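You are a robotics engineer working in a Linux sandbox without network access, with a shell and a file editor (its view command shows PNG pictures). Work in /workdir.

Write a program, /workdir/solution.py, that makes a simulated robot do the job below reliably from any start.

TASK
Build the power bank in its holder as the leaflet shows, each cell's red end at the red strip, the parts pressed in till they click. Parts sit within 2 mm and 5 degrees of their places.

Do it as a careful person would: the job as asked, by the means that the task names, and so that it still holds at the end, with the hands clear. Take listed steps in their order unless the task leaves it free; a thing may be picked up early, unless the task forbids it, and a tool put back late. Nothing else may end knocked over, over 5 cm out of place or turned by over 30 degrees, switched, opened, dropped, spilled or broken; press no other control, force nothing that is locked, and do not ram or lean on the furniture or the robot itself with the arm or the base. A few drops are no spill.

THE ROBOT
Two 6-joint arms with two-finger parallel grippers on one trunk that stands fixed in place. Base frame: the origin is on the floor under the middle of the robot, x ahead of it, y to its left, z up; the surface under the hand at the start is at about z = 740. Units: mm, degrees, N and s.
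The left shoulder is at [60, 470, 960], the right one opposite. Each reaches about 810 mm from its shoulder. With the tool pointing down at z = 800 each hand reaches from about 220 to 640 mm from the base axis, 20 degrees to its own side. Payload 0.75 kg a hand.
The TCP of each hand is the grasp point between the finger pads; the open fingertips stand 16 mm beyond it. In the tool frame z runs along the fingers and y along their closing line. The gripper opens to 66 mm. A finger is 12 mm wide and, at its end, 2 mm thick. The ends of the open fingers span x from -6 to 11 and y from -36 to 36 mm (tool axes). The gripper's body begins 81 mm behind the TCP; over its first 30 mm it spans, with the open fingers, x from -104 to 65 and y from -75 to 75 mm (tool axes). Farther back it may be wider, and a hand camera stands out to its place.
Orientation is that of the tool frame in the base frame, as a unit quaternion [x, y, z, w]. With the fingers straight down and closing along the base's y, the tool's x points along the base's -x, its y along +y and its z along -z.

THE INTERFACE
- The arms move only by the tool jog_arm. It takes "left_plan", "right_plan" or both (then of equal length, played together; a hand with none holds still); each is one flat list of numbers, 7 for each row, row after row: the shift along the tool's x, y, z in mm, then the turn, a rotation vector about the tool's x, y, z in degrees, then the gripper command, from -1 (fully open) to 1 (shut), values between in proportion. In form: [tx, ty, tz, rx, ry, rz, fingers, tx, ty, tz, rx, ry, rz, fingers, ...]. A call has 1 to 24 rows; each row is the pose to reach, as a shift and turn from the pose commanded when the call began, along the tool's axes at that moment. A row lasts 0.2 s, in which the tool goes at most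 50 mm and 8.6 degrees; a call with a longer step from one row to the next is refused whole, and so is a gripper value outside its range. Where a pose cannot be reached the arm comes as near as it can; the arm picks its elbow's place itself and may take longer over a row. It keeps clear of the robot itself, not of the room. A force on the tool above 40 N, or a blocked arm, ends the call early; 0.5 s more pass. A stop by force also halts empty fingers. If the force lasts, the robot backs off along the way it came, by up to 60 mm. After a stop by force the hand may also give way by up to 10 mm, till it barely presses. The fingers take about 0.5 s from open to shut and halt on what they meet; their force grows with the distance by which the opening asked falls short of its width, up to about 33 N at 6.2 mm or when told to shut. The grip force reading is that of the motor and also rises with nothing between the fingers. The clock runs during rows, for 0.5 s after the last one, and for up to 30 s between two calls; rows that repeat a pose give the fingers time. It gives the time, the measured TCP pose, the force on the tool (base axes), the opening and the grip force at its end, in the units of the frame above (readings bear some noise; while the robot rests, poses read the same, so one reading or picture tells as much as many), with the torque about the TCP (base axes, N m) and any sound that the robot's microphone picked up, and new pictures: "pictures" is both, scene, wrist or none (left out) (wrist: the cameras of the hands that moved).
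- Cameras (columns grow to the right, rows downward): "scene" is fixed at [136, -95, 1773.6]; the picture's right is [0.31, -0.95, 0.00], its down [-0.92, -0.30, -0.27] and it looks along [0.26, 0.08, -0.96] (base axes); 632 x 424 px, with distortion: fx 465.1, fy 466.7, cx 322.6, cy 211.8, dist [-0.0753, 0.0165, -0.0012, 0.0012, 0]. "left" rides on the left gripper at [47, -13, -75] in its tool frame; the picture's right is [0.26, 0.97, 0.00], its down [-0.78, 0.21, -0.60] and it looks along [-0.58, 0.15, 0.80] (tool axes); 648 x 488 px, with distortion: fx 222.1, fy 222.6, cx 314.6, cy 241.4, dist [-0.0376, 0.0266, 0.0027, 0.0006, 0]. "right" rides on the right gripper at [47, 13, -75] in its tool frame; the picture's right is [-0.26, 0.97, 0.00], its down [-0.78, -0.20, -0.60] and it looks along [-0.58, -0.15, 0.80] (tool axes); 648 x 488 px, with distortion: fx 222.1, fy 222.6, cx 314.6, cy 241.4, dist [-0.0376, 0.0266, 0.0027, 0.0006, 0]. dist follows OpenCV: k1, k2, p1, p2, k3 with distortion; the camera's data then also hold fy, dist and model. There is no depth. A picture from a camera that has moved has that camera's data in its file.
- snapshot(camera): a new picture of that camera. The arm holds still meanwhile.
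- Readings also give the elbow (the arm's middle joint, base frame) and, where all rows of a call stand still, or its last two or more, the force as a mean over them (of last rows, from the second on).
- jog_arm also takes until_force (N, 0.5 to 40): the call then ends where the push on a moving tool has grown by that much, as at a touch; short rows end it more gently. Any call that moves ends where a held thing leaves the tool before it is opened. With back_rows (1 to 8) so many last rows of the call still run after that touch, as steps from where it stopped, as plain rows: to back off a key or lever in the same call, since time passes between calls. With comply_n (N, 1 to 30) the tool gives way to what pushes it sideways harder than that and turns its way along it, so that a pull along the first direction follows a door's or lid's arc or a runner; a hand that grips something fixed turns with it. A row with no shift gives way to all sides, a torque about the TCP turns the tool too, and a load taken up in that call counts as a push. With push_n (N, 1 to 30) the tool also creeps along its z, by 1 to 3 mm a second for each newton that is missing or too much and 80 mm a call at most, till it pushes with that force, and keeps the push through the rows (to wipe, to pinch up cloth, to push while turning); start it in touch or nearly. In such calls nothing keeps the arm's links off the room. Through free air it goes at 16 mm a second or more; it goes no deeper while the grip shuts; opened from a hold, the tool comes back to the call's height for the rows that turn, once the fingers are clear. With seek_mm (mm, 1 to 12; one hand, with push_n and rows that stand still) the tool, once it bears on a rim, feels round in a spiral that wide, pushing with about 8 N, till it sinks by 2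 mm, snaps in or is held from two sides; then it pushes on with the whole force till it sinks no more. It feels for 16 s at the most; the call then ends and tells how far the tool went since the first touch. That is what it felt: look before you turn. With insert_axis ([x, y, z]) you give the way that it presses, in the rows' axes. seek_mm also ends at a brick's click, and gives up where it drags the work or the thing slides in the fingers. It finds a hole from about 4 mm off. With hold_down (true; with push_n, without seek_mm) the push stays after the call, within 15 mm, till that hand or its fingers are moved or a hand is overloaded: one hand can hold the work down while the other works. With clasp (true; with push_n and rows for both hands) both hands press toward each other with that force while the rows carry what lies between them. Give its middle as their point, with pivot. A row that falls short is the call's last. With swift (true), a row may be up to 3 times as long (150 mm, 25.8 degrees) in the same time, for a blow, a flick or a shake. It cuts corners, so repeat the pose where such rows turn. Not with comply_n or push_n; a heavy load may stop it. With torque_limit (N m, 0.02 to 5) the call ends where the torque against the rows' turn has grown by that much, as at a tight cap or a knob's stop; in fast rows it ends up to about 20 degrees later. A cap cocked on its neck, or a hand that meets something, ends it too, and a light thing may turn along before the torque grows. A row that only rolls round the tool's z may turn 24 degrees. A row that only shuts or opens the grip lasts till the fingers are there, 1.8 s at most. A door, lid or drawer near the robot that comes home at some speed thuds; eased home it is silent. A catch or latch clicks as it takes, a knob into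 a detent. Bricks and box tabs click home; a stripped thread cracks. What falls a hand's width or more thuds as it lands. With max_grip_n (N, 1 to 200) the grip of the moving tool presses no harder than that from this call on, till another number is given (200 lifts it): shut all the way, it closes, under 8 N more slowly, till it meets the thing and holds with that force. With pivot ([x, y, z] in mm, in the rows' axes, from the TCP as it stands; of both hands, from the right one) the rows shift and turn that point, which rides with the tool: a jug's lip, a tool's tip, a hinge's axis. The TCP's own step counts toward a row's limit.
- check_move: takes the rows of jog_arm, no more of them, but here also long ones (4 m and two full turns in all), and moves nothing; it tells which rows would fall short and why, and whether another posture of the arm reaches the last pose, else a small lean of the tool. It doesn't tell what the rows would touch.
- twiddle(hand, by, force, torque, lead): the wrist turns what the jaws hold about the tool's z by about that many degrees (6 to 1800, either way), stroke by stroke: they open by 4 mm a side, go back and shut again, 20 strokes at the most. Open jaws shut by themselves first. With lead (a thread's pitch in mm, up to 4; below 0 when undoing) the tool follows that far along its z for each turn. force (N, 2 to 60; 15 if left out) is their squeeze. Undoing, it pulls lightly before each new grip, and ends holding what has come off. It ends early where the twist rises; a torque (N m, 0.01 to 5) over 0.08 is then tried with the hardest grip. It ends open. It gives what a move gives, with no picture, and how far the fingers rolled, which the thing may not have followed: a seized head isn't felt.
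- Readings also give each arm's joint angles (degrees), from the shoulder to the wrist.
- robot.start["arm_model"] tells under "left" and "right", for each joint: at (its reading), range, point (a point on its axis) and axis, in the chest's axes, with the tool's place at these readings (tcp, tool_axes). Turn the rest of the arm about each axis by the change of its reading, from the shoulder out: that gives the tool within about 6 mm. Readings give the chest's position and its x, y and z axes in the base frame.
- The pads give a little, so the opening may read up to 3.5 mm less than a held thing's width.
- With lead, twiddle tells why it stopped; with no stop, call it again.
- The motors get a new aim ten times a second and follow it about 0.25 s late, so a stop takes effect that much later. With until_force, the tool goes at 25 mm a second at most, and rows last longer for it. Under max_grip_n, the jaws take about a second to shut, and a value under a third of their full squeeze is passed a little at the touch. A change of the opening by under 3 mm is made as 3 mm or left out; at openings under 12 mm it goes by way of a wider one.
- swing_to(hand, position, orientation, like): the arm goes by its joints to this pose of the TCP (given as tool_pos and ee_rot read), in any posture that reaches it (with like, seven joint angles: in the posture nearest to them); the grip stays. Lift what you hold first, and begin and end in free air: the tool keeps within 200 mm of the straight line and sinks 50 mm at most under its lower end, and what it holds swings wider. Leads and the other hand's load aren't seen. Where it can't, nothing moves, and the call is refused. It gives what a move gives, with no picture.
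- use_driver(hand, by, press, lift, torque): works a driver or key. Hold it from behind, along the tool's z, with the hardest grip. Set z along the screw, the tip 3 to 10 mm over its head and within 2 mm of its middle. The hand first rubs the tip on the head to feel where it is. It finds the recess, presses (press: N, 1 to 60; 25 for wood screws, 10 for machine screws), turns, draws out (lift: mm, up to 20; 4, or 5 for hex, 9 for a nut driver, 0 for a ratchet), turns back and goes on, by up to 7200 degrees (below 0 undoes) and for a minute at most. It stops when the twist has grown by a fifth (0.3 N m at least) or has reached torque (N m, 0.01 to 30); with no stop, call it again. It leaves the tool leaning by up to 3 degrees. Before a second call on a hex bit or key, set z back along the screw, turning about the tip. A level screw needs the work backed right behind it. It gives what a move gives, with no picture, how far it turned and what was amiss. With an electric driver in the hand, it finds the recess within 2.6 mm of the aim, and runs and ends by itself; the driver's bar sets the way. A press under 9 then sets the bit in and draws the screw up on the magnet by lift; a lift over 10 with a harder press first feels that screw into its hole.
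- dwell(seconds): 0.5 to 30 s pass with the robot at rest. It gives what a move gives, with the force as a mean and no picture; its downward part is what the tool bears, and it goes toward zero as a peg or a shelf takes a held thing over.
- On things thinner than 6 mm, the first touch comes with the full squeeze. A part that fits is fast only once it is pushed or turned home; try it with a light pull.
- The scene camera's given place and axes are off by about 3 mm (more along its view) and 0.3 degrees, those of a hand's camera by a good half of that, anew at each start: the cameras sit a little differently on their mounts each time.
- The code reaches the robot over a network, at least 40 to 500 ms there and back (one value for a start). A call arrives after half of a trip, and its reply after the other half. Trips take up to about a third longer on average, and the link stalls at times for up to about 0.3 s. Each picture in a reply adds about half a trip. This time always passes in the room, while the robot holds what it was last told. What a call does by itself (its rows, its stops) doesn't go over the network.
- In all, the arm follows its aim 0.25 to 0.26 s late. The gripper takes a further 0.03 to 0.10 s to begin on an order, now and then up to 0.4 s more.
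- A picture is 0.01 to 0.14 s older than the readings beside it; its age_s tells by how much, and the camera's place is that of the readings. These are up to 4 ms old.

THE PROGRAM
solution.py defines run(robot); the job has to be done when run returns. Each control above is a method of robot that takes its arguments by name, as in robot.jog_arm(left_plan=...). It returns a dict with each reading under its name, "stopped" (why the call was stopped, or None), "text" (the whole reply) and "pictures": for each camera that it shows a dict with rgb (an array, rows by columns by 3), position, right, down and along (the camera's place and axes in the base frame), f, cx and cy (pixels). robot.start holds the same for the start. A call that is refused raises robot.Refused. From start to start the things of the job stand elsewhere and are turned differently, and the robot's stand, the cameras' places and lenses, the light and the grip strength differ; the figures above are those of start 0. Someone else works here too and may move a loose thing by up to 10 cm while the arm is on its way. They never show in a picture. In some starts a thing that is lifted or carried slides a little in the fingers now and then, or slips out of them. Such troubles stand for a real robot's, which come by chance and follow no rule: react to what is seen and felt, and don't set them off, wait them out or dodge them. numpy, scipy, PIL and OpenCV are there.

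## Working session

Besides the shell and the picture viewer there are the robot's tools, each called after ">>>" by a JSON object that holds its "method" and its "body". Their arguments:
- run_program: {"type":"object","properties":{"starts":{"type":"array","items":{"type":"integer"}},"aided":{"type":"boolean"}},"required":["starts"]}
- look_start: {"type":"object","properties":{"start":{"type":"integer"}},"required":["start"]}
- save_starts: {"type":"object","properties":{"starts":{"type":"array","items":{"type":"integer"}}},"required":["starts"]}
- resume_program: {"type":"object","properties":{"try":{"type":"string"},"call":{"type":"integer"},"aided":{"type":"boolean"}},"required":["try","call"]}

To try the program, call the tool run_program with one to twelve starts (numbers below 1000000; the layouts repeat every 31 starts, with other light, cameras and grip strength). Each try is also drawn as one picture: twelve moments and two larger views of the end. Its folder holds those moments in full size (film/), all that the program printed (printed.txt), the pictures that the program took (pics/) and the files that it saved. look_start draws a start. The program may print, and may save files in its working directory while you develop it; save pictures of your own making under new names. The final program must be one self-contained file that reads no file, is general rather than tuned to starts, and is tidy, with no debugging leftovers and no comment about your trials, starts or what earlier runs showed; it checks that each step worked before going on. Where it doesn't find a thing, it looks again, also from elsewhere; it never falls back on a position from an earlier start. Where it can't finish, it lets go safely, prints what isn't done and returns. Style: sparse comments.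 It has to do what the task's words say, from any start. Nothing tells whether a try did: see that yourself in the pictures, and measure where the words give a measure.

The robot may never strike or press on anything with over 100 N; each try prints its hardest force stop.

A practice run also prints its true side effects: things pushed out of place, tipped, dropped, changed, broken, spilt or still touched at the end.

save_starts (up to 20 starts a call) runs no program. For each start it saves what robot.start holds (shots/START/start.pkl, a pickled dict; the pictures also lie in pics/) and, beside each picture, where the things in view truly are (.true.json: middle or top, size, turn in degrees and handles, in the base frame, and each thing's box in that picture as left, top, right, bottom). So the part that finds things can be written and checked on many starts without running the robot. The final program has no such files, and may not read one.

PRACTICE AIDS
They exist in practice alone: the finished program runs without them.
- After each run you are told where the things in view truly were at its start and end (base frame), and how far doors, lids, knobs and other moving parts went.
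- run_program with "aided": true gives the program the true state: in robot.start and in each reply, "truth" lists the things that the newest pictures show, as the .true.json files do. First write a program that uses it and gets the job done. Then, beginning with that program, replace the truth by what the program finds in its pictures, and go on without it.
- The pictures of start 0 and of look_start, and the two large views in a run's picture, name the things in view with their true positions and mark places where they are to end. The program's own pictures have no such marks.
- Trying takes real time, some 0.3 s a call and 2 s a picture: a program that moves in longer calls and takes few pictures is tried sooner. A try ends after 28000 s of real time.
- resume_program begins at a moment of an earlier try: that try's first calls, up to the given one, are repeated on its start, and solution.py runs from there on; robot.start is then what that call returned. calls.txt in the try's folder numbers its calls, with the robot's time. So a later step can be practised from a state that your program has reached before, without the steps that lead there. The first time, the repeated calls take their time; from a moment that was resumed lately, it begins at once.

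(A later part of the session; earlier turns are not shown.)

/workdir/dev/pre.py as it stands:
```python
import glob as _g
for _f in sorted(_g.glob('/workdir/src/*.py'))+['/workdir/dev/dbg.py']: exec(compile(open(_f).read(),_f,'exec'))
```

```bash
cd /workdir && cat src/f_bench.py
```

```text
# ---------------------------------------------------------------- the bench: what is where, and moving about

PARK = np.array([0, -10, 115, 0, 65, 0.0])
DOWN = np.diag([-1.0, 1, -1])
BEHIND = Shape([Solid([(x + 0.4 * z, y, z) for x in (215, 400) for y in (-600, 900) for z in (0, 300)], PALE, True)], 400)
BESIDE = Shape([box(-300, 215, 530, 900, 0, 90, PALE, True)], 400)


def attitudes(step):
    """A grid of the tool's swings, tilts and rolls."""
    swing, tilt, roll = np.mgrid[-60:61:5 * step, 0:55:step, 0:360:5 * step]
    return spin(2, swing) @ spin(1, -tilt) @ DOWN @ spin(2, roll)


def strain(q):
    """How awkward a posture is; endless where the joints do not allow it."""
    _, shoulder, elbow, forearm, wrist, roll = np.moveaxis(q, -1, 0)
    points, _, T = linkage(np.zeros(3), q)
    (x, y, _), (back_x, back_y, back_z) = np.moveaxis(points[..., 3, :], -1, 0), np.moveaxis(T[..., :3, :] @ (-104, 0, -96, 1), -1, 0)
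    from_body = np.min([(np.hypot(x + SHOULDER[0], SHOULDER[1] - abs(y)) - 200) / 2.5, (x - 115) / 2,
                        np.maximum(back_x - 135, back_z + 130), np.hypot(back_x, back_y) - 150], 0)
    excesses = ((58 - elbow) / 12, (42 - elbow) / 3, (28 - wrist) / 8, (shoulder - 62) / 4, (abs(roll) - 158) / 8, abs(forearm) / 70,
                (22 - from_body) / 4)
    return np.where(((q > LOWEST) & (q < HIGHEST)).all(-1) & (from_body > 0), (np.maximum(excesses, 0) ** 2).sum(0), np.inf)


def pointed(arm, tip, tilt, roll=0.0, swing=0.0):
    """The tool with its tips at a point, leaning away from the shoulder."""
    R = turn(Z * (heading(np.asarray(tip) - arm.shoulder) + swing)) @ turn(-Y * tilt) @ DOWN @ turn(Z * (roll + swing))
    return pose(tip - R @ TIP, R)


def lowest(bodies):
    return min(apply(b.T, b.shape.points)[:, 2].min() for b in bodies)


def has_room(part, things):
    """False where a find coincides with a known thing."""
    others = [b for b in things if b.shape not in TRAYS or part.shape in TRAYS]
    return clearance([part], others, 1) > -5 and all(b.distances(part.middle[None], 1)[0] > 0 for b in others)


class Bench:
    def __init__(self, robot):
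        self.link = Link(robot)
        self.arms = [Arm(self.link, side) for side in ('left', 'right')]
        self.holder, self.shell = (Body(SHAPES[name], flat(520, 0, TABLE, 0)) for name in ('holder', 'shell'))
        self.parts, self.stands, self.sightings, self.tried, self.witness = [], [], [], [], None

    def other(self, arm):
        return self.arms[arm is self.arms[0]]

    def named(self, name):
        return next((p for p in self.parts if p.name == name), None)

    def things(self, but=None):
        return [self.holder, self.shell] + [p for p in self.parts if p is not but and all(p is not arm.held for arm in self.arms)]

    def landmarks(self, part=None):
        """The things to steer by at the holder, first the one that takes a part."""
        marks = [self.shell, self.holder] + [p for p in self.parts if p.seated]
        return sorted(marks, key=lambda b: not (part and part.name in SOCKETS and b.shape is SHAPES['charger']))

    def obstacles(self, but=None):
        return self.things(but) + self.stands + [Body(BEHIND, self.holder.T), Body(BESIDE, self.holder.T)]

    def on_mat(self, points):
        """Which points lie well within the table's edges."""
        return (np.abs(points[..., :2] - self.holder.T[:2, 3]) < (185, 290)).all(-1)

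    def strain(self, arm, T):
        """How awkward poses of the tool are, the more so where they have been tried before; endless beyond a limit."""
        tries = sum((a is arm) & (norm(T[:, :3, 3] - P[:3, 3]) < 25) & ((T[:, :3, :3] * P[:3, :3]).sum((1, 2)) > 2.88)
                    for a, P in self.tried)
        cost = np.maximum(strain(arm.joints_for(T)), strain(arm.joints_for(shifted(T, Z * 15)))) + 2 * tries ** 2
        return np.where(cost < 40, cost, np.inf)

    def loaded(self, arm, T):
        return hand(T, max(arm.opening, arm.grip)) + ([Body(arm.held.shape, T @ arm.hold)] if arm.held else [])

    def way(self, arm, q):
        """A joint path to q that arches over what is in between."""
        around = self.obstacles() + self.loaded(self.other(arm), self.other(arm).tool)

        def room(posture):
            bodies = self.loaded(arm, arm.tool_at(posture))
            return min(clearance(bodies, around, 20), lowest(bodies) - TABLE - 14)
        ends = room(arm.q) - 2, room(q) - 2
        far, angle = gap(arm.tool, arm.tool_at(q))
        u = np.linspace(0, 1, int(max(far / 30, angle / 6, np.abs(q - arm.q).max() / 6)) + 4)[1:]
        u = (u + u * u * (3 - 2 * u)) / 2
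        need = np.minimum(18, np.minimum(ends[0] + 2 * far * u, ends[1] + 2 * far * (1 - u)))
        best = None
        for lift, fold in ((0, 0), (3, 0), (6, 0), (10, 4), (15, 10), (22, 20), (32, 30)):
            path = arm.q + np.outer(u, q - arm.q) + np.outer(np.sin(np.pi * u).clip(0) ** 0.7, (0, -lift - fold / 2, fold, 0, 0, 0))
            worst = min(room(p) - n for p, n in zip(path, need))
            if best is None or worst > best[0]:
                best = worst, path
            if worst >= 0:
                break
        return best[1]

    def travel(self, arm, goal, pictures='none'):
        q = arm.joints_for(goal) if np.ndim(goal) == 2 else goal
        if not np.isfinite(strain(q)):
            raise Setback('a pose is out of reach')
        if norm(arm.tool_at(q)[:3, 3] - arm.tool[:3, 3]) > 90:
            arm.local = np.eye(4)
        try:
            move({arm: self.way(arm, q)}, pictures, wait=2)
        except Setback:
            self.tried += [(arm, arm.tool_at(q))] * 2
            raise

    def park(self, arm):
        self.witness = None
        q = np.r_[PARK[:5], np.clip(arm.q[5], -150, 150)]
        if np.abs(q - arm.q).max() > 5:
            self.travel(arm, q)

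    def viewpoint(self, arm, target, distance, direction, busy=()):
        """The cost and the posture at which the camera sees a point clear of the fingers, looking about along a direction."""
        R = np.tile(turn(Z * heading(target - arm.shoulder)) @ attitudes(3)[::2, ::3].reshape(-1, 3, 3), (3, 1, 1))
        rays, farther = R @ arm.mount[:3, :3] @ unit(np.array([0, -0.4, 1])), np.repeat([0, 20, 45], len(R) // 3)
        T = pose(target - rays * (distance + farther)[:, None] - R @ arm.mount[:3, 3], R)
        q, around = arm.joints_for(T), self.obstacles()
        cost = self.strain(arm, T) + (norm(rays - unit(direction)) / 0.25) ** 2 + np.abs(q - arm.q).max(1) / 100 + farther / 20
        outline = np.vstack([apply(b.T, b.shape.points) for b in hand(np.eye(4), arm.grip)])
        cost[(T[:, 2, :3] @ outline.T).min(1) + T[:, 2, 3] < TABLE + 22] = np.inf
        for k in np.argsort(cost)[:200]:
            bodies = hand(T[k], arm.grip)
            if np.isfinite(cost[k]) and clearance(bodies, around, 11) > 10 and clearance(bodies, busy, 26) > 25:
                return cost[k], q[k]
        return np.inf, None

    def view(self, arm):
        other = self.other(arm)
        if arm.side not in arm.reply.get('pictures', {}) or arm.reply['t'] < other.reply['t']:
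            reply = self.link.call('snapshot', camera=arm.side)
            arm.reply = dict(arm.reply, t=max(arm.reply['t'], other.reply['t']), pictures=reply['pictures'])
        hands = hand(arm.tool, arm.opening)[:2] + hand(other.tool, other.opening)
        view = View(arm.reply['pictures'][arm.side], arm.camera_at(arm.q), arm.gain, hands)
        arm.gain, view.arm, view.q = view.gain, arm, arm.q
        return view

    def look(self, target, distance, direction=-Z, arms=None):
        """A view of a point, taken by the arm that does it best."""
        arms = arms or [arm for arm in self.arms if not arm.held]
        options = [(*self.viewpoint(arm, np.array(target, float), distance, direction), arm) for arm in arms]
        _, q, arm = min(options, key=lambda option: option[0] + 2 * (option[2].q[1] < 0))
        if q is None:
            raise Setback('no posture gives a view')
        self.park(self.other(arm))
        self.travel(arm, q, 'wrist')
        return self.view(arm)

    def scene(self, fitted):
        """All things, with only the given ones fitted."""
        for arm in self.arms:
            if arm.held:
                arm.held.T = arm.tool @ arm.hold
        bodies = [self.holder, self.shell] + self.parts
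        for body in bodies:
            body.fitted = body in fitted
        return bodies

    # ------------------------------------------------------------ calibration

    def find_mount(self, arm):
        """Finds the camera's place on the hand from the outlines of the fingers."""
        views = []
        for arm.grip in (24, 45, OPEN):
            send({arm: [arm.aim] * 3}, 'wrist')
            views.append(View(arm.reply['pictures'][arm.side], arm.mount, fingers=hand(np.eye(4), arm.opening, True)[:2]))
        Fit([(view, []) for view in views], [freedom(views, arm.mount[:3, 3], 2, 0.2)], (12, 5, 3))
        arm.mount = views[0].T

    def find_holder(self):
        for arm, y in itertools.product(self.arms, (0, 120, -120)):
            view = self.look((490, y, TABLE), 290, arms=[arm])
            view.cover([])
            kind = KINDS['holder']
            places = candidates(kind, kind.lies, [view], [], lambda p: norm(p[:, :2] - (500, 0)) < 300, 3)
            if self.sight(arm, [flat(*T[:2, 3], TABLE, heading(T[:3, 0])) for T in places]):
                self.holder.T = view.T @ self.sightings[-1][2]
                self.holder.T = flat(*self.holder.T[:2, 3], TABLE, heading(self.holder.T[:3, 0]))
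                return self.calibrate()
        raise GiveUp('the holder was not found')

    def sight(self, arm, guesses=None):
        """Fits the holder in the arm's picture, to learn from it where the arm truly is."""
        view, place, fits = self.view(arm), self.holder.T, []
        starts = {mover: mover.T for mover in [view] + view.fingers}
        size, reaches = ((2.5, 0.8), (12, 5, 3)) if guesses is None else ((10, 3), (30, 12, 6, 3))
        for T in [place] if guesses is None else [G @ pose(Y * bays * 22) for G in guesses for bays in range(-2, 3)]:
            self.holder.T = self.shell.T = T
            fit = Fit([(view, self.scene([self.holder, self.shell]))],
                      [freedom(list(starts), arm.tip, *size),
                       freedom([self.shell], self.shell.middle, (0.4, 0.4, 0), (0, 0, 0.2))], reaches)
            if share(self.holder) > 0.5 and self.holder.support + self.shell.support > 300:
                fits.append((share(self.holder) + share(self.shell), self.sighting(fit, view)))
            for mover, start in starts.items():
                mover.T = start
        self.holder.T = self.shell.T = place
        if fits:
            self.sightings.append(max(fits, key=lambda fit: fit[0])[1])
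        return bool(fits)

    def sighting(self, fit, view):
        doubt = fit.doubt(view, self.holder.middle) + np.diag([0.3] * 3 + [0.15] * 3) ** 2
        return view.arm, view.q, inv(view.T) @ self.holder.T, np.linalg.inv(np.linalg.cholesky(doubt))

    def sight_afar(self, views):
        """Carries the calibration farther out by way of the trays and the lid."""
        for name in ('short tray', 'long tray', 'lid'):
            self.seek(name, views)
        for part in self.parts:
            part.T = flat(*part.T[:3, 3], heading(part.T[:3, 0]))
        bodies = self.scene(self.things())
        freedoms = [freedom([view] + view.fingers, view.T[:3, 3], 4, 1) for view in views]
        for view, free in zip(views, freedoms):
            Fit([(view, bodies)], [free], (14, 6))
        freedoms += [freedom([p], p.middle, (5, 5, 3 * (p.shape not in TRAYS)), (0, 0, 2)) for p in self.parts]
        fit, before = Fit([(view, bodies) for view in views], freedoms, (7, 5, 3), 400), self.holder.T
        self.sightings += [self.sighting(fit, view) for view in views]
        self.calibrate()
        for mover in self.parts + views + [finger for view in views for finger in view.fingers]:
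            mover.T = self.holder.T @ inv(before) @ mover.T

    def calibrate(self):
        """Adjusts the arms' errors and the holder's place to all sightings of the holder."""
        count, start = len(ERROR_SIZES), self.holder.T
        groups = [[np.array(column) for column in zip(*(s[1:] for s in self.sightings if s[0] is arm))] for arm in self.arms]

        def holder_at(x):
            return start @ flat(30 * x[-3], 30 * x[-2], 0, 5 * x[-1])

        def misses(x):
            found = [x]
            for k, (arm, group) in enumerate(zip(self.arms, groups)):
                if group:
                    q, relative, weight = group
                    E = arm.camera_at(q, x[k * count:(k + 1) * count] * ERROR_SIZES) @ relative @ inv(holder_at(x))
                    miss = np.c_[apply(E, self.holder.middle) - self.holder.middle, turn_of(E)]
                    found.append((weight @ miss[..., None]).ravel())
            return np.concatenate(found)
        x = np.r_[np.concatenate([arm.error / ERROR_SIZES for arm in self.arms]), 0, 0, 0]
        for _ in range(3):
            r = misses(x)
            J = np.array([(misses(x + 1e-3 * d) - r) / 1e-3 for d in np.eye(len(x))]).T
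            w = np.where(np.arange(len(r)) < len(x), 1, (1 + (r / 4) ** 2) ** -0.25)
            x = x - np.linalg.lstsq(J * w[:, None], r * w, rcond=None)[0]
        for k, arm in enumerate(self.arms):
            arm.error = x[k * count:(k + 1) * count] * ERROR_SIZES
        self.holder.T = self.shell.T = holder_at(x)

    def tour(self, arm):
        """Looks at the holder in several postures."""
        self.park(self.other(arm))
        stops = (-150, 0, 130), (-90, 30, 90), (-30, -30, 110), (30, 25, 90), (90, -30, 80), (150, 10, 100)
        for roll, swing, height in stops[::1 if arm.q[5] < 0 else -1]:
            outward = unit(self.holder.middle - arm.shoulder) * (1, 1, 0)
            tip = self.holder.middle + Z * (height - 15) - outward * (20 + 60 * (abs(roll) < 60))
            options = np.array([arm.joints_for(pointed(arm, tip, tilt, roll, swing * s))
                                for tilt in range(10, 55, 5) for s in (1, 0.5, 0)])
            cost = strain(options) + np.arange(len(options)) * 0.1 + np.arange(len(options)) % 3
            if np.isfinite(cost.min()):
                self.travel(arm, options[cost.argmin()], 'wrist')
                if self.sight(arm, [self.holder.T] if sum(s[0] is arm for s in self.sightings) < 3 else None):
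                    self.calibrate()

    # ------------------------------------------------------------ keeping track of the loose things

    def region(self, name):
        """Where on the table a kind of thing is looked for; the neighbour's kit and the leaflet lie beyond."""
        x, y = self.holder.T[:2, 3]
        return lambda p: (p[:, 0] > 240) & (p[:, 0] < x + 210) & (p[:, 1] > y - 470) & (p[:, 1] < y + (540 if name == 'cell' else 345))

    def take_stock(self, views):
        """Checks the known things against the views and looks in them for the missing ones."""
        for part in [p for p in self.things()[2:] if not p.seated]:
            others, T = self.things(part), part.T
            for view in views:
                view.cover(others)
            if part.kind.marks.agreement(T[None], views)[1][0] > 0.5:
                refine(part, views, others, 2)
                if part.score < 0.35:
                    self.parts.remove(part)
        for name in list(KINDS)[1:]:
            self.seek(name, views)

    def seek(self, name, views):
        kind, (tray, rack) = KINDS[name], RACKS.get(name, (None, None))
        while wanted := kind.count - sum(p.name == name for p in self.parts):
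            found = search(name, views, self.things(), None, hints=[p.T @ rack for p in self.parts if p.name == tray])
            count = len(self.parts)
            for lies in [kind.lies[:2]] + [LEANING] * (name == 'cell'):
                found = found or [p for p in search(name, views, self.things(), self.region(name), wanted, lies)
                                  if has_room(p, self.things())]
            for part in found:
                if len(self.parts) < count + wanted and has_room(part, self.things()):
                    self.parts.append(part)
            if len(self.parts) == count:
                return

    def examine(self, part):
        """Looks closely at a part, from several sides where its top has to be told; false if it is not there."""
        kind, others, middle = part.kind, self.things(part), part.middle
        facing = part.T[:3, 1] * (1, 1, 0) * np.sign(part.T[0, 1]) * kind.thin
        view = self.look(middle, 105 + part.shape.radius / 2, facing - Z)
        found = search(part.name, [view], others, lambda p: norm((p - middle)[:, :2]) < 25 + part.shape.radius / 2, hints=[part.T])
        if found and 'strip' in part.name:  # its contacts look alike
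            found = search(part.name, [view], others, None, hints=[found[0].T @ pose(X * shift) for shift in (0, -22, 22, -44, 44)])
        if not found or not has_room(found[0], [p for p in self.parts if p.seated and p.name == part.name]):
            return False
        part.T = found[0].T
        levels = [z for z in levels_of(others) if borne(part.middle[None, :2], others, z)[0]]
        level = min(levels, key=lambda z: abs(z - part.foot), default=part.foot)
        if kind.small or (kind.thin or part.name == 'cell') and abs(part.T[2, 0]) < 0.04 and part.foot < level + 6 * kind.thin:
            part.T = lowered(part, view, level)
        if kind.thin:
            fits = [fit_ends(part.name, T, view, others, depth) for T in (part.T, found[0].T) for depth in (0.5, 3)]
            part.T = max(fits, key=lambda fit: fit.score - 0.02 * abs(fit.foot - level)).T
        if part.name in ('torch', 'gauge'):
            self.find_top(part, view, level)
        return True

    def find_top(self, part, view, level):
        """Tells by looks from several sides which way round a block lies."""
        kind, others, yaw = part.kind, self.things(part), heading(max(part.T[:2, :3].T, key=norm))
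        ways = [Part(part.name, flat(0, 0, 0, yaw + quarter) @ lie) for lie in kind.lies for quarter in range(0, 360, 90)]
        ways = [w for k, w in enumerate(ways) if all(gap(kind.likes(v.T, w.T), w.T)[1] > 5 for v in ways[:k])]
        (totals, outlines, signs), faced = np.zeros((3, len(ways))), []
        for way in ways:
            way.T = shifted(way.T, part.middle - way.middle)
            way.T = lowered(way, view, level)
        while True:
            for k, way in enumerate(ways):
                refine(way, [view], others, 2.5, (14, 6, 3))
                totals[k] += way.score - 0.2 * (way.T[2, 2] < -0.5)
                outlines[k] += share(way)
                signs[k] += top_shown(way, view)
                way.T = lowered(way, view, level)
            signs[outlines < 0.8 * outlines.max()] = 0  # a face in deep shade may look like the display
            order = np.argsort(-totals - 1.5 * signs)
            part.T = ways[order[0]].T
            if len(faced) > 3 or faced and signs[order[0]] > 0.5:
                return
            sides = [ways[k].T[:3, 2] * (1, 1, 0) for k in order] + [X, Y, -X, -Y]
            faced.append(next(unit(s) for s in sides if norm(s) > 0.5 and all(unit(s) @ f < 0.7 for f in faced)))
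            view = self.look(part.middle, 105, -faced[-1] - Z)
            view.cover(others)

    def look_round(self, point):
        self.take_stock([self.look(point, 190, np.r_[slant, -1]) for slant in ((0.5, 0.3), (0, -0.3))])

    def survey(self, slant=(0, 0)):
        views = []
        for arm, (x, y) in itertools.product(self.arms, ((110, 40), (90, 230), (-120, 260), (-140, 40))):
            arm.grip = arm.grip if arm.held else OPEN
            with contextlib.suppress(Setback):
                views.append(self.look(self.holder.T[:3, 3] + (x, y * arm.sign, 0), 230, np.r_[slant, -1], None if arm.held else [arm]))
        return views
```

```bash
cd /workdir && cat src/h_hands.py
```

```text
# ---------------------------------------------------------------- taking and leaving parts

FORCES = (10, 18, 25, 31, 37)
DITHERS = np.array([(0, 0, 0), (0, 0, 0), (0.7, 0, 0), (-0.7, 0, 0), (0, 0.7, 0), (0, -0.7, 0)])
PRESSED_FROM_ABOVE = {'cell': (8, [(x, 0, 8.1) for x in (0, -12, 12)]), 'charger': (0, [(0, y, -0.35) for y in (3, 6, 1)])}


def hover(arm, T, height):
    """Joint angles above a pose, drawn in toward the shoulder where the arm would be too straight."""
    inward = unit((arm.shoulder - T[:3, 3]) * (1, 1, 0))
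    q = arm.joints_for(np.array([shifted(T, Z * height + inward * d) for d in range(0, 60, 3)]))
    return q[(strain(q) + np.arange(len(q)) * 0.5).argmin()]


def glide(arm, T, pictures='none', step=5, free=True):
    return move({arm: arm.line(T, step)}, pictures, free)


def rise(arm, height, pictures='none'):
    """Straight up out of the work, then on to a height."""
    path = np.vstack([arm.line(shifted(arm.tool, Z * min(height, 18)), 5), hover(arm, arm.tool, height)])
    return move({arm: path}, pictures, free=False)


def settle_at(arm, T, within=0.6, tries=3):
    for _ in range(tries):
        if norm(arm.tip - apply(T, TIP)) > within:
            move({arm: arm.joints_for(T)})


def descend(arm, T, up):
    """Comes down onto a pose, and anew from a little above it where the sticky joints leave the tips off it."""
    for attempt in range(3):
        if attempt:
            glide(arm, shifted(T, up * 3.5), step=3)
        glide(arm, T, step=3)
        miss = arm.tip - apply(T, TIP)
        if -2 < miss @ up < 0.7 and norm(np.cross(miss, up)) < 1.3:
            return
    if miss @ up > 1:
        glide(arm, shifted(T, -up), step=3, free=False)


def squeeze(arm, grip, pictures='none'):
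    arm.grip = grip
    return send({arm: [arm.aim] * 3}, pictures)


def ease(arm, part, force):
    """Takes the push off the fingers at the charger, where one would sink in beside the torch's socket and stick."""
    if part.name == 'charger':
        send({arm: [arm.aim + arm.give(arm.q, force * Z)] * 2})


def let_go(arm, room=8):
    """Opens the fingers; where they would wedge between the neighbours and take those along, less widely."""
    part = arm.held
    part.T, arm.held = arm.tool @ arm.hold, None
    for _ in range(3):
        squeeze(arm, arm.width + room)
        if arm.opening > min(arm.grip, OPEN) - 1:
            return
        room = max(arm.opening - arm.width - 1, 2)
        squeeze(arm, 0)
        if part.name == 'cell' and room == 2:
            glide(arm, shifted(arm.tool, Z * 3), step=2, free=False)
    squeeze(arm, arm.width + 2)


def in_hand(bench, arm, loose):
    """How a held part may shift. Its own hand sees a thin one only edge-on, and cannot tell a small one's distance or turn."""
    axes, kind = arm.tool[:3, :3].T, arm.held.kind
    if kind.small and loose < 3:
        across = unit(np.cross(axes[1], arm.tip - arm.camera_at(arm.q)[:3, 3]))
        return freedom([arm.held], arm.tip, [1.5 * loose * across, 0.2 * axes[1]], 0)
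    loose = 0.05 if kind.thin and arm.width < 5 and not bench.witness else loose
    return freedom([arm.held], arm.tip, axes * [[1.5 * loose], [0.2], [1.5 * loose]], axes * [[0.7], [3 * loose], [0.7]])


def gripped(arm):
    return max(arm.width - 4, 0.35) < arm.opening < arm.width + (-0.1 if arm.held.kind.small else 2.5)


def check_grip(arm):
    if not gripped(arm):
        raise Setback(f'the {arm.held.name} is not in the fingers as it should be')


def views_for(bench, arm):
    """The hand's view and that of the other hand if it watches, with the freedom of the latter."""
    views = [bench.view(a) for a in (arm, bench.witness) if a]
    return views, [freedom([v], arm.tip, 0.4, 0.15) for v in views[1:]]


def find_hold(bench, arm, loose=1.0):
    """Fits the held part in the pictures."""
    check_grip(arm)
    (views, freedoms), part = views_for(bench, arm), arm.held
    if bench.witness:  # a plate's ends are too short to count in a general fit
        Fit([(views[1], bench.scene([part]))],
            [in_hand(bench, arm, 1), freedom([part], part.middle, [12 * part.T[:3, 0]], 0)], (20, 5, 36, 10))
        arm.hold = inv(arm.tool) @ part.T
    for size, reaches in ((loose, (10 * len(views), 5, 3)), (3, (30, 10, 5, 3))):
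        bodies = bench.scene([part])
        Fit([(view, bodies) for view in views], [in_hand(bench, arm, size)] + freedoms, reaches)
        if share(part) > 0.35:
            arm.hold = inv(arm.tool) @ part.T
            return
    raise Setback(f'the {part.name} is not seen in the fingers')


def take_bearing(bench, arm, marks, size=1.0):
    """Fits the given things and the held part in the pictures, and corrects the arm's pose by them."""
    (views, freedoms), held = views_for(bench, arm), [arm.held] if arm.held else []
    view, camera, places, bodies = views[0], views[0].T, [b.T for b in marks], bench.scene(marks + held)
    freedoms += [freedom([view] + view.fingers + held, arm.tip, size, size / 3)] + [in_hand(bench, arm, 0.4) for _ in held]
    freedoms += [freedom([b], b.middle, 0.5 if b is bench.holder else 0.25, (0, 0, 0.3)) for b in marks[1:]]
    Fit([(v, bodies) for v in views], freedoms, (20, 8, 3) if size > 2 else (9, 5, 3))
    for body, T in zip(marks, places):
        body.T = T
    if sum(b.support for b in marks) < max(100, 0.25 * sum(b.seen for b in marks)):
        return False
    if held and share(arm.held) > 0.3:
        arm.hold = inv(view.T @ inv(camera) @ arm.tool) @ arm.held.T
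    arm.local = view.T @ inv(camera) @ arm.local
    return True


def post_witness(bench, arm, place, marks):
    """Sends the other hand to watch a long part from the side as it goes in."""
    other, target = bench.other(arm), place[:3, 3] + Z * 15
    away = unit((target - other.shoulder) * (1, 1, 0))
    across = unit(np.cross(place[:3, 0], Z))
    busy = bench.loaded(arm, arm.tool) + bench.loaded(arm, place @ inv(arm.hold))
    _, q = bench.viewpoint(other, target, 200, across * np.sign(across @ away) + 0.4 * away - Z * 1.1, busy)
    if q is not None:
        bench.travel(other, q, 'wrist')
        if take_bearing(bench, other, marks, 3):
            bench.witness = other


def reach(bench, part, step, opening, up=Z, depth=0):
    """Steers the fingers to their place at a part by sight, and gives the pose that they were to take."""
    arm, others, views = step.arm, bench.things(part), []
    goal = leaned(part.T @ step.grip, step.lean)
    aside = goal[:3, :2] @ (-22, -24 * arm.sign) * (1, 1, 0)
    arm.grip = min(step.width + 24, OPEN)
    bench.travel(arm, hover(arm, shifted(goal, aside), 42), 'wrist')
    for size, height in ((4, 18), (1.5, 5)):
        views.append(bench.view(arm))
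        views[-1].cover(others)
        refine(part, views, others, size, (20, 8, 3) if size > 2 else (10, 5, 3), True)
        goal = leaned(part.T @ step.grip, step.lean)
        if max(part.score, share(part) * part.kind.thin) < 0.4 or not np.isfinite(strain(arm.joints_for(goal))):
            raise Setback(f'the {part.name} is not where it was')
        arm.grip = opening
        glide(arm, shifted(goal, up * height), 'wrist' if size > 2 else 'none')
    settle_at(arm, shifted(goal, up * height), 1.2, 1)
    descend(arm, shifted(goal, -Z * depth), up)
    return goal


def grasp(bench, part, step, giver=None):
    arm = step.arm
    part.T = part.kind.likes(giver.tool @ giver.hold if giver else part.T, step.T)
    up, depth = (-(part.T @ step.grip)[:3, 2], 1) if giver else (Z, 2 * part.prone)
    goal = reach(bench, part, step, step.width + part.kind.room, up, depth)
    off = inv(arm.tool) @ goal
    off = shifted(turned(np.eye(4), Y * turn_of(off), TIP), (apply(off, TIP) - TIP) * (1, 0, 1))
    ease(arm, part, 1.1)
    arm.held, arm.hold, arm.width = part, off @ inv(step.grip), step.width
    try:
        squeeze(arm, 0)
    except Setback:
        arm.steady()


def lift(bench, arm, pictures='none'):
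    """Raises the held part, after sliding it out where it lies under the lid's rim."""
    def room(shift, bodies):
        return clearance(bench.loaded(arm, shifted(arm.tool, shift))[::-1], bodies, 3)
    lid, around = [bench.named('lid')], bench.obstacles()
    if room(12 * Z, lid) < 1.5:
        shifts = (turn(Z * yaw) @ X * far + Z for far in range(6, 70, 6) for yaw in range(0, 360, 30))
        free = (s for s in shifts if room(s + 12 * Z, lid) > 2.9 and
                min(room(s * (u, u, 1), around) for u in (0.5, 1)) > min(room(Z, around), 0) - 1)
        glide(arm, shifted(arm.tool, next(free, Z)), step=3, free=False)
    rise(arm, 35, pictures)


def pick(bench, part, step, giver=None):
    arm = step.arm
    grasp(bench, part, step, giver)
    if part.name == 'torch' and step.width < 13 and (arm.opening > 9.9) != (step.width > 11):
        arm.hold, arm.width = arm.hold @ flat(0, 0, 0, 90), 22 - step.width  # its sides differ too little for the camera
    check_grip(arm)
    if giver:
        let_go(giver, 14)
        glide(giver, giver.tool @ pose(-Z * 45), step=10, free=False)
        bench.park(giver)
        rise(arm, 5, 'wrist')
    else:
        lift(bench, arm, 'wrist')
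    find_hold(bench, arm)


def hand_over(bench, part, step):
    bench.travel(step.arm, step.T @ inv(step.arm.hold))
    check_grip(step.arm)
    pick(bench, part, step.taker, step.arm)


def rest(bench, part, step):
    """Puts the held part down on the lid, to take it anew."""
    arm = step.arm
    bench.travel(arm, hover(arm, step.T @ inv(arm.hold), 15), 'wrist')
    check_grip(arm)
    if not take_bearing(bench, arm, [bench.named('lid')], 3):
        bench.parts.remove(bench.named('lid'))
        raise Setback('the lid is not where it was')
    glide(arm, shifted(step.T, Z * 4) @ inv(arm.hold))
    glide(arm, shifted(step.T, -Z * 0.8) @ inv(arm.hold), step=2, free=False)
    let_go(arm, 10)
    part.T = resting(part.shape, part.T, apply(step.T, part.shape.points)[:, 2].min())
    rise(arm, 35)


def load(arm, forces):
    """Bears down with the tips, which are in touch, by steps of force till something clicks; then eases off again."""
    start, tip, lead, low = arm.aim, arm.tip, arm.give(arm.q, -Z), 0
    with contextlib.suppress(Setback):
        for force in forces:
            if not arm.link.clicked:
                send({arm: start + np.outer(np.linspace(low, force, 4)[1:], lead)})
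                low = force
        if low:
            send({arm: start + np.outer((low / 2, 0), lead)})
    if arm.tip[2] > tip[2] + 10:
        arm.steady()


def stances(bench, arm, tip, step=3):
    """The tool's poses with its tips at a point and its jaws about level, and their costs."""
    R = turn(Z * heading(tip - arm.shoulder)) @ attitudes(step)
    R = R[np.abs(R[..., 2, 1]) < 0.3]
    T = pose(tip - R @ TIP, R)
    cost = bench.strain(arm, T) + (T[:, 2, 1] / 0.2) ** 2
    ok = np.isfinite(cost) & ((T[:, 2, :3] @ PALM.points.T).min(1) + T[:, 2, 3] > TABLE + 6)
    return T[ok], cost[ok]


def pressing(bench, points):
    """The arm that reaches some points best with shut fingers, and its pose at the first of them."""
    def cost(option):
        arm, T = option
        return max(strain(arm.joints_for(shifted(T, p - points[0]))) for p in points) + \
            (angle_between(T[:3, 2], -Z) / 20) ** 2 + 0.5 * (arm.q[1] < 0)
    arm, T = min(((arm, pointed(arm, points[0], tilt)) for arm in bench.arms for tilt in range(0, 52, 4)), key=cost)
    arm.grip = 0
    return arm, T


def touch(bench, arm, T, marks):
    """Sets the fingers' ends on the surface at the tips of a pose."""
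    T = shifted(T, Z * (5 * abs(T[2, 0]) + 2 * abs(T[2, 1])))
    if max(gap(arm.tool, T)) > 35:
        bench.park(bench.other(arm))
        bench.travel(arm, shifted(T, Z * 10), 'wrist')
    else:
        glide(arm, shifted(T, Z * 8), 'wrist')
    if arm.opening > arm.grip + 3:
        arm.grip = arm.opening + 4
        raise Setback('something is between the fingers')
    if not take_bearing(bench, arm, marks, 2.5):
        raise Setback('the work is not seen')
    glide(arm, shifted(T, Z * 4), step=2)
    settle_at(arm, shifted(T, Z * 4), 0.8)
    glide(arm, shifted(T, -Z * 2), step=2, free=False)
    return T


def press(bench, arm, T, marks):
    """Presses on a part that lies in its place; true if it clicks."""
    bench.link.listen()
    touch(bench, arm, T, marks)
    load(arm, FORCES)
    rise(arm, 20)
    return bench.link.clicked


def press_home(bench, part, place, arm=None, tries=3):
    """Presses a part down into its place, with an arm as it stands or else with the best one; true if it clicks."""
    grip, points = PRESSED_FROM_ABOVE.get(part.name, (0, [Z * part.shape.middle[2]]))
    points = apply(place, part.shape.middle) + np.array(points[:tries])
    if arm:
        T = arm.tool
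    else:
        options = [(cost + (angle_between(T[:3, 2], -Z) / 20) ** 2 - 100 * abs(T[1, 1]), arm, T)
                   for arm in bench.arms for T, cost in zip(*stances(bench, arm, points[0]))]
        if not options:
            raise Setback(f'the {part.name} cannot be pressed')
        _, arm, T = min(options, key=lambda option: option[0])
    arm.grip, lowest_corner = grip, apply(T, TIP) - T[:3, 0] * (4, 4, 0) * np.sign(T[2, 0]) * part.kind.small
    clicked = any(press(bench, arm, shifted(T, point - lowest_corner), bench.landmarks(part)) for point in points)
    rise(arm, 30)
    return clicked


def line_up(bench, arm, marks, T):
    """Brings the held part to a pose by what the camera shows."""
    for _ in range(2):
        check_grip(arm)
        take_bearing(bench, arm, marks)
        goal = T @ inv(arm.hold)
        if norm((arm.tip - apply(goal, TIP)) * (1, 1, 0.3)) < 0.8 and gap(arm.tool, goal)[1] < 1:
            return
        glide(arm, goal, step=3)
        settle_at(arm, goal, 0.7, 2)


def offset_in_touch(bench, arm, marks, place):
    """How far the held part's middle and its ends are from their places; since it touches, it cannot be lower than those."""
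    check_grip(arm)
    take_bearing(bench, arm, marks)
    T, shape = arm.tool @ arm.hold, arm.held.shape
    ray = apply(T, shape.middle) - arm.camera_at(arm.q)[:3, 3]
    T = shifted(T, ray / ray[2] * np.clip(place[2, 3] - T[2, 3], 0, 4))
    arm.hold = inv(arm.tool) @ T
    points = np.outer((0, -1, 1), X * shape.high[0])
    return apply(T, points) - apply(place, points)


def way_in(part, place, drop, outward):
    """The legs by which a part goes into its place from just above it: each a row of poses and a force to bear with."""
    entry = part.kind.entry
    if part.name == 'cell':  # the red end first, and against its strip
        stops = (-3.5, 8, entry + 8), (-3.5, 8, entry + 0.5), (2, 8, entry + 0.5), (2, 4, entry - 5), (0, 2, drop)
        return [([shifted(nosed(place, angle), (x, 0, z)) for x, angle, z in stops], 0 * Z)]
    if 'strip' in part.name:  # down on the ribs, and along them to the wall
        legs = [([(-1.2, entry + 2.5), (-1.2, entry - 1)], 0, 0), ([(-0.5, entry - 1.5)], 0.5, 1.5),
                ([(0.5, entry - 2)], 2, 1.5), ([(0.3, drop)], 1, 1.5)]
        return [([shifted(place, (outward * x, 0.7, z)) for x, z in stops], outward * X * aside - Z * down)
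                for stops, aside, down in legs]
    return [([shifted(place, Z * z) for z in [entry + 2.5, entry - 3] + [drop - 1] * part.kind.thin], 0 * Z)]


def follow(arm, legs, shift):
    """Takes the held part slowly along legs."""
    for poses, arm.push in legs:
        tools = [arm.tool] + [shifted(T, shift) @ inv(arm.hold) for T in poses]
        move({arm: np.vstack([arm.line(B, 2, A) for A, B in zip(tools, tools[1:])])}, free=False)
    arm.push = np.zeros(3)


def lower(bench, arm, marks, place, drop):
    """Lowers the held part into its place, and presses a small one home; false if that does not work."""
    part, kind, pressed = arm.held, arm.held.kind, 0
    legs = way_in(part, place, drop, np.sign(place[0, 3] - bench.shell.T[0, 3]))
    above = legs[0][0].pop(0)
    for attempt, dither in enumerate(DITHERS):
        if kind.thin and attempt:
            find_hold(bench, arm)
        if kind.thin or not attempt:
            glide(arm, shifted(above, Z * 5) @ inv(arm.hold), 'wrist')
        line_up(bench, arm, marks, shifted(above, dither))
        follow(arm, legs, dither)
        load(arm, [4] * (part.name != 'cell'))
        off = offset_in_touch(bench, arm, marks, place)
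        if bench.link.clicked or norm(off[0, :2]) < 2 + kind.thin / 2 and off[0, 2] < drop + 3.5 + kind.thin and \
                off[:, 2].max() < (kind.entry - 1.2 if kind.thin else max(drop + 5, kind.entry - 4)):
            load(arm, FORCES if kind.small else FORCES[:kind.thin])
            pressed += 1
            if bench.link.clicked or not kind.small:
                return True
        glide(arm, shifted(arm.tool, Z * (kind.entry + 4 + 10 * kind.thin - off[:, 2].min())), 'wrist', 3, False)
        if pressed == 3:
            break
    if part.name == 'button' and pressed == 3:  # its ends look alike, but only one of them fits
        arm.hold = arm.hold @ (kind.symmetries[1] if (arm.tool @ arm.hold)[2, 2] > 0 else UPRIGHT)
        part.symmetries = kind.symmetries[::2]
    else:
        part.failures += 1 + kind.small
    return False


def seat(bench, part, step):
    arm, kind, marks, hold = step.arm, part.kind, bench.landmarks(part), step.arm.hold
    bench.travel(arm, hover(arm, step.T @ inv(hold), kind.entry + 22), 'wrist')
    find_hold(bench, arm)
    if not take_bearing(bench, arm, marks, 3):
        raise Setback('the shell is not seen')
    if kind.thin:
        post_witness(bench, arm, step.T, marks)
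        find_hold(bench, arm)
    place = nosed(kind.likes(step.T, step.T @ inv(hold) @ arm.hold), -kind.nose / 2)
    drop = drop_for(bench, part, place @ inv(arm.hold), arm.width, 3) if kind.entry > 5 else 0
    if drop is None or not np.isfinite(strain(arm.joints_for(place @ inv(arm.hold)))) or gap(hold, arm.hold)[1] > 12:
        raise Setback(f'the {part.name} has shifted in the fingers')
    bench.link.listen()
    if not lower(bench, arm, marks, place, drop):
        raise Setback(f'the {part.name} does not go in')
    ease(arm, part, 2.5)
    let_go(arm, 8 if kind.thin else 4)
    rise(arm, 20)
    arm.steady()
    if kind.thin or bench.link.clicked:
        rise(arm, 30)
    elif not press_home(bench, part, place, None if part.name == 'charger' else arm):
        raise Setback(f'the {part.name} does not click')
    part.T = place
    if kind.thin and not in_place(bench, part):
        raise Setback(f'the {part.name} is not in its place')
    part.seated = True


def overhang(part, place):
    """How far the two ends of a long part are from their places."""
    ends = np.outer(SIDES, np.eye(3)[part.shape.high.argmax()] * (part.shape.high.max() - 2)) + 12 * Z * part.kind.thin
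    return apply(inv(place) @ part.T, ends) - ends


def in_place(bench, part):
    """Tells by a look whether a part stands where it has been put."""
    place, across = part.T, part.T[:3, 1] * part.kind.thin
    view = bench.look(part.middle, 130, across * np.sign(across @ (part.middle - bench.shell.middle)) - 1.2 * Z)
    Fit([(view, bench.scene(bench.landmarks() + [part]))],
        [freedom([view], part.middle, 3, 1), freedom([part], part.middle, 1.5, 1.5)], (20, 8, 3))
    view.cover(bench.things(part))
    shows = share(part) > 0.4 and (part.kind.thin or part.kind.marks.agreement(part.T[None], [view])[0][0] > 0.2)
    off, part.T = overhang(part, place), place
    return shows and norm(off).max() < 2.5 + 2 * (not part.kind.thin)
```

```bash
cd /workdir && cat src/hh_awkward.py src/j_job.py
```

```text
# ---------------------------------------------------------------- parts that lie where no proper grip gets at them

def set_down(bench, arm):
    """Puts the held part on a free spot of the table, as it is held."""
    around, grid = bench.obstacles(), np.mgrid[-180:60:20, -280:281:20, 0:1].reshape(3, -1).T + bench.holder.T[:3, 3]
    ways = [shifted(turned(arm.tool, Z * yaw, arm.tip), -arm.tip) for yaw in (0, -30, 30, -60, 60, -90, 90)]
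    spots = np.vstack([shifted(T, grid + Z * (0.5 - lowest(bench.loaded(arm, T)))) for T in ways])
    strains = bench.strain(arm, spots)
    for room, limit in ((25, 1), (14, 3), (7, 8), (2, 30)):
        for T in (spots[k] for k in np.argsort(strains) if strains[k] < limit):
            if clearance(bench.loaded(arm, T)[::-1], around, room) >= room:
                bench.travel(arm, hover(arm, T, 25))
                glide(arm, T, step=3, free=False)
                let_go(arm, 10)
                return rise(arm, 40)
    raise Setback('no spot is free')


def pinches(bench, part, step):
    """All grips on a lying part that an arm can take, the best first."""
    points, options = apply(part.T, part.shape.points), []
    for arm, up in itertools.product(bench.arms, np.arange(0, min(part.middle[2] - part.foot - 0.5, 5), 1.5)):
        for T, cost in zip(*stances(bench, arm, part.middle + Z * up, step)):
            width, (x, y, z) = np.ptp(points @ T[:3, 1]), np.abs(T[:3, 1] @ part.T[:3, :3])
            if max(x, y, z, np.hypot(x, y) * (part.kind.axis is not None)) > 0.93:  # pinched askew, it would shoot away
                options.append((cost + width / 2 + up, Step('pick', arm, inv(part.T) @ T, width, part.T)))
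    return [step for _, step in sorted(options, key=lambda option: option[0])]


def fetch(bench, part):
    """Pinches a part in whatever way works and puts it down where there is room; false if there is no way."""
    around = bench.obstacles(part)
    for grid, room in ((3, 3), (3, 0.2), (1, 0.2), (1, -1.5)):
        for step in pinches(bench, part, grid):
            if all(clearance([body], around, 3) >= room for body in hand(part.T @ step.grip, step.width + part.kind.room)[::-1]):
                bench.tried.append((step.arm, part.T @ step.grip))
                bench.park(bench.other(step.arm))
                grasp(bench, part, step)
                step.arm.width = max(step.arm.opening + 1, 6)
                check_grip(step.arm)
                lift(bench, step.arm)
                set_down(bench, step.arm)
                return True
    return False


def shoves(part):
    """Where the tips may be set to slide a part, which way, and how hard they bear down: behind it, or on top of a block."""
    if part.name != 'cell':
        ways, corners = [turn(Z * yaw) @ X for yaw in range(0, 360, 15)], apply(part.T, part.shape.points) - part.middle
        return [(part.middle + way * ((corners @ way).min() - 8), way, 0) for way in ways] + \
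               [(part.middle + Z * (corners[:, 2].max() + 2), way, 5) for way in ways[::2]]
    frame = flat(*part.middle, heading(part.T[:3, 0]))
    ways = [((-40, y, -2), X) for y in (0, -3, 3, -6, 6)] + [((x, -17, -2), Y) for x in (0, -27, 27)]
    return [(apply(frame, np.multiply(point, (side, side, 1))), frame[:3, :3] @ way * side, 0) for point, way in ways for side in SIDES]


def shove(bench, part):
    """Slides a part with shut fingers to where there is more room; false if there is no way."""
    around, options = [b for b in bench.obstacles(part) if norm(b.middle - part.middle) < b.shape.radius + 220], []
    skin = np.vstack([apply(b.T, b.shape.skin[::5]) for b in hand(np.eye(4), 0)])
    spine = part.middle + np.outer(np.linspace(-0.75, 0.75, 5), part.T[:3, 0] * part.shape.high[0])

    def room(shift):
        return clearance([Body(part.shape, shifted(part.T, shift))], around, 1)

    def trouble(shift):
        free = np.min([b.distances(spine + shift + 18 * Z, 30) for b in around], 0)
        far = min(norm((part.middle + shift - arm.shoulder)[:2]) for arm in bench.arms)
        return max(far - 640, 0) / 4 - (free.max() + free.mean()) / 2
    for (tip, way, force), arm in itertools.product(shoves(part), bench.arms):
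        T, cost = stances(bench, arm, tip)
        for shift in np.outer(range(0, 100, 15), way):
            points = skin @ T[:, :3, :3].swapaxes(1, 2) + T[:, None, :3, 3] + shift
            tight = 4 - np.min([b.distances(points, 4).min(1) for b in around], 0)
            cost = np.maximum(cost, strain(arm.joints_for(shifted(T, shift))) + tight ** 3)
            T, cost = T[cost < 30], cost[cost < 30]
            if not len(T) or room(shift + Z) < min(room(Z), 0) - 1 or not bench.on_mat(part.middle + shift) and shift[0] < 0:
                break
            if trouble(shift) < trouble(0 * Z) - 1:
                own = trouble(shift) + norm(shift) / 30 + norm(np.cross(tip - part.middle, way)) / 4
                options += [(own + cost[k] / 3, arm, T[k], shift, force) for k in np.argsort(cost)[:8]]
    for _, arm, T, shift, force in sorted(options, key=lambda option: option[0]):
        if (force or clearance(hand(T, 0), [part]) > -2) and \
                all(clearance(hand(shifted(T, s), 0), around, 2) > 1.5 for s in [*np.linspace(shift, 0, 7), 20 * Z, shift + 20 * Z]):
            bench.tried.append((arm, T))
            bench.park(bench.other(arm))
            T = reach(bench, part, Step('shove', arm, inv(part.T) @ T, 0, part.T), 0)
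            for arm.push, end in ((-force * Z, T), (unit(shift) * force / 2 - force * Z, shifted(T, shift))):
                glide(arm, end, step=3, free=False)
            arm.push, part.T = np.zeros(3), shifted(part.T, shift)
            rise(arm, 40)
            return True
    return False


# ---------------------------------------------------------------- the job

def prepare(bench):
    """Calibrates the arms on the holder and finds the loose things."""
    for _ in range(3):
        with contextlib.suppress(Setback):
            for arm in bench.arms:
                arm.steady()
                bench.park(arm)
                bench.find_mount(arm)
            bench.find_holder()
            for arm in bench.arms:
                bench.tour(arm)
            views = bench.survey()
            bench.sight_afar(views)
            return bench.take_stock(views)
    raise GiveUp('the table could not be looked over')


def locate(bench, name):
    """The next loose part of a kind, made sure of by a close look."""
    for slant in ((0, 0), (0.6, 0), (0, 0.6), (0, -0.6), None):
        for _ in range(4):
            loose = [p for p in bench.parts if p.name == name and not p.seated]
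            if not loose:
                break
            part = min(loose, key=lambda p: norm(p.middle - bench.holder.middle) + 500 * p.failures)
            if bench.examine(part):
                return part
            bench.parts.remove(part)
            bench.look_round(part.middle)
        if slant:
            bench.take_stock(bench.survey(slant))
    raise GiveUp(f'no {name} was found')


def recover(bench):
    """Gets both hands into free air after a setback, and gives the parts that they have lost."""
    lost = []
    for arm in bench.arms:
        arm.push = np.zeros(3)
        if arm.held and (not gripped(arm) or arm.stops > 1 or arm.held is bench.other(arm).held and gripped(bench.other(arm))):
            part = arm.held
            let_go(arm, 14)
            lost += [part] * (part is not bench.other(arm).held)
    for arm in sorted(bench.arms, key=lambda arm: arm.held is not None):
        if arm.tip[2] < TABLE + 70:
            rise(arm, 40)
        arm.steady()
        if not arm.held:
            bench.park(arm)
    return lost


def missing_clicks(bench):
    return sum(p.seated and not p.kind.thin for p in bench.parts) - bench.link.clicks


def lies_in(part, place):
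    off = overhang(part, part.kind.likes(place, part.T))
    return norm(off[:, :2]).max() < 6 and off[:, 2].max() < 15


def put_in(bench, name, place):
    """Takes a part to its place step by step, planning anew after each, till it is seated."""
    part, amiss, stuck, bench.tried = None, False, 0, []
    for _ in range(40):
        try:
            if amiss:
                part, amiss = None, False
                for lost in recover(bench):
                    bench.parts.remove(lost)
                    bench.look_round(lost.middle * (1, 1, 0) + Z * TABLE)
            if not bench.named('lid'):
                locate(bench, 'lid')
            bearer = next((arm for arm in bench.arms if arm.held), None)
            part = bearer.held if bearer else part or locate(bench, name)
            if name == 'lid':
                return close(bench, part, place)
            goal = bench.shell.T @ place
            if not bearer and lies_in(part, goal) and (missing_clicks(bench) < 0 or name == 'cell' and press_home(bench, part, goal)):
                part.T, part.seated = goal, True
                return
            steps = Planner(bench, part, goal).plan()
            if bearer and (steps is None or part.failures > 1):
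                set_down(bench, bearer)
                part.failures, part = 0, None
            elif steps is None:
                part.failures += 1
                if part.failures > 1:
                    stuck += not (part.kind.small and fetch(bench, part) or not part.kind.thin and shove(bench, part))
                    part.failures = 1
                if stuck > 2:
                    raise GiveUp(f'there is no way to take the {name} to its place')
                part = None
            else:
                step = steps[0]
                bench.tried += [(s.arm, leaned(s.T @ s.grip, s.lean)) for s in (step, step.taker) if s]
                bench.park(bench.other(step.arm))
                {'pick': pick, 'rest': rest, 'pass': hand_over, 'seat': seat}[step.what](bench, part, step)
                if part.seated:
                    return
        except (Setback, ValueError):  # the latter where a fit has nothing to go by
            amiss = True
        if any(arm.stops > 4 for arm in bench.arms):
            raise GiveUp('a hand is caught')
    raise GiveUp(f'the {name} would not go in')


def look_over(bench):
    """After a pop: presses home again what still lies in its place, and takes the others for lost."""
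    seated = sorted((p for p in bench.parts if p.seated and not p.kind.thin), key=lambda p: (p.name == 'charger', -p.middle[1]))
    for part in seated:
        with contextlib.suppress(Setback):
            if missing_clicks(bench) > 0:
                recover(bench)
                if not in_place(bench, part):
                    bench.parts.remove(part)
                    bench.look_round(part.middle)
                elif part.name != 'charger' or all(p.name != 'gauge' for p in seated):
                    press_home(bench, part, part.T, tries=1)


def undone(bench):
    """The steps whose parts are not in their places."""
    return [(name, place) for name, place in STEPS if not any(
        p.seated and p.name == name and norm(p.middle - apply(bench.shell.T @ place, p.shape.middle)) < 10 for p in bench.parts)]


def build(bench):
    prepare(bench)
    for _ in range(2 * len(STEPS)):
        put_in(bench, *undone(bench)[0])
        if not undone(bench):
            return
        look_over(bench)


def withdraw(bench):
    """Leaves the hands empty and clear of the work."""
    for _ in range(3):
        try:
            recover(bench)
            for arm in bench.arms:
                if arm.held:
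                    set_down(bench, arm)
                    bench.park(arm)
            return
        except Setback:
            continue


def run(robot):
    bench = Bench(robot)
    try:
        build(bench)
    except (GiveUp, Setback) as trouble:
        print(f'Stopped, since {trouble}.')
    withdraw(bench)
    if undone(bench):
        print(f'Not put in: {", ".join(name for name, _ in undone(bench))}.')
    else:
        print('The power bank is built' + (', but a part in it has come loose.' if missing_clicks(bench) > 0 else '.'))
```

```bash
cd /workdir && cat /tmp/l.py; cat /tmp/v.py; ls runs/084_start204 | head; grep -n "" runs/084_start204/trace.txt | sed -n '1,5p'; wc -l runs/084_start204/trace.txt; tail -40 runs/084_start204/trace.txt | cut -c1-220
```

```text
exec(open('/workdir/dev/pre.py').read())
# l.py run side a-b ...
D=load(sys.argv[1]); s=sys.argv[2]
for rng in sys.argv[3:]:
    a,b=map(int,rng.split('-'))
    for c in range(a,b+1):
        n,k,r=D['log'][c-D['base']]
        if s+'_tool_pos' not in r: continue
        A=bench_at(D,c).arms[s=='right']
        print(c,n[:4],len(k.get(s+'_plan',[]))//7,A.tip.round(1),turn_of(A.tool@inv(pose(rotation=DOWN))).round(1),'F',r[s+'_wrist_force'],'op',r[s+'_opening'],r[s+'_grip_force'],r.get('heard') or '',(r['stopped'] or '')[:40])
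    print()
exec(open('/workdir/dev/pre.py').read())
# usage: v.py run call,call,... [half scale cols]   (nearest earlier picture of each call)
D=load(sys.argv[1]); base=D['base']; ims=[]; lab=[]
half=int(sys.argv[3]) if len(sys.argv)>3 else 70; sc=float(sys.argv[4]) if len(sys.argv)>4 else 3
for c in map(int,sys.argv[2].split(',')):
    while not D['log'][c-base][2].get('pictures'): c-=1
    n,k,r=D['log'][c-base]
    for side,p in r.get('pictures',{}).items():
        v=View(p,MOUNTS.get(side)); ims.append(crop(v,TIP+Z*3,half,sc) if half else cv2.resize(p['rgb'][::-1,::-1],None,fx=sc,fy=sc)); lab.append(c)
mont(ims,min(len(ims),int(sys.argv[5]) if len(sys.argv)>5 else 3),'/tmp/v.png',labels=lab)
calls.txt
film
film.png
log.pkl
pics
printed.txt
solution.py
states.pkl
trace.txt
1:11  look [ 0.09 -0.   -1.  ] 290
2:27  look [ 0.29 -0.51 -0.81] 227
3:28  look [ 0.22 -0.02 -0.98] 228
4:29  look [-0.1  -0.04 -0.99] 231
5:30  look [ 0.19 -0.1  -0.98] 230
454 runs/084_start204/trace.txt
794  look [ 0.22 -0.02 -0.98] 223
795  look [-0.09 -0.02 -1.  ] 232
796  look [ 0.17 -0.11 -0.98] 230
798  look [ 0.18  0.14 -0.97] 228
799  look [ 0.04  0.04 -1.  ] 228
800  look [-0.03 -0.1  -1.  ] 232
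801  look [-0.    0.05 -1.  ] 228
801 STOCK short 1.18 [ 591 -360  748] | long  1.11 [524  94 746] | lid 1.29 [ 390 -148  764]
804  look [ 0.59 -0.26 -0.77] 229
805  look [ 0.46 -0.01 -0.89] 226
806  look [ 0.52  0.01 -0.85] 232
807  look [ 0.56 -0.02 -0.83] 230
809  look [ 0.51 -0.04 -0.86] 231
810  look [ 0.51 -0.09 -0.86] 228
811  look [ 0.52 -0.02 -0.85] 232
812  look [ 0.55  0.04 -0.83] 227
812 STOCK short 1.15 [ 592 -359  748] | long  1.03 [524  95 746] | lid 1.19 [ 390 -147  766]
814  look [ 0.47 -0.27 -0.84] 229
815  look [ 0.35  0.2  -0.92] 227
816  look [ 0.06  0.29 -0.95] 232
817  look [ 0.16 -0.01 -0.99] 231
819  look [ 0.08  0.45 -0.89] 232
820  look [-0.06  0.51 -0.86] 229
821  look [-0.12  0.49 -0.86] 232
822  look [-0.06  0.52 -0.85] 229
822 STOCK short 1.18 [ 591 -358  748] | long  0.88 [522  93 746] | lid 1.28 [ 388 -147  764]
824  look [ 0.37 -0.35 -0.86] 228
825  look [ 0.02 -0.47 -0.88] 227
826  look [-0.12 -0.38 -0.92] 231
827  look [-0.12 -0.38 -0.92] 229
829  look [ 0.3  -0.24 -0.92] 230
830  look [ 0.04 -0.43 -0.9 ] 229
831  look [ 0.05 -0.44 -0.9 ] 231
832  look [ 0.06 -0.29 -0.96] 229
832 STOCK short 1.12 [ 592 -360  748] | long  1.09 [523  93 746] | lid 1.25 [ 390 -148  765] | cell 0.62 [545 -99 792]
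833  look [ 0.09  0.03 -1.  ] 123
833 EXAMINE cell False [544.7 -99.1 792.4] z[ 0.44 -0.15  0.89] h-14 true [ 535 -104  767] t8 y-90 757-778
834  look [ 0.39  0.26 -0.89] 187
835  look [ 0.2  -0.2  -0.96] 193
835 STOCK short 0.92 [ 592 -359  748] | long  1.09 [523  93 746] | lid 1.00 [ 390 -148  765]
```

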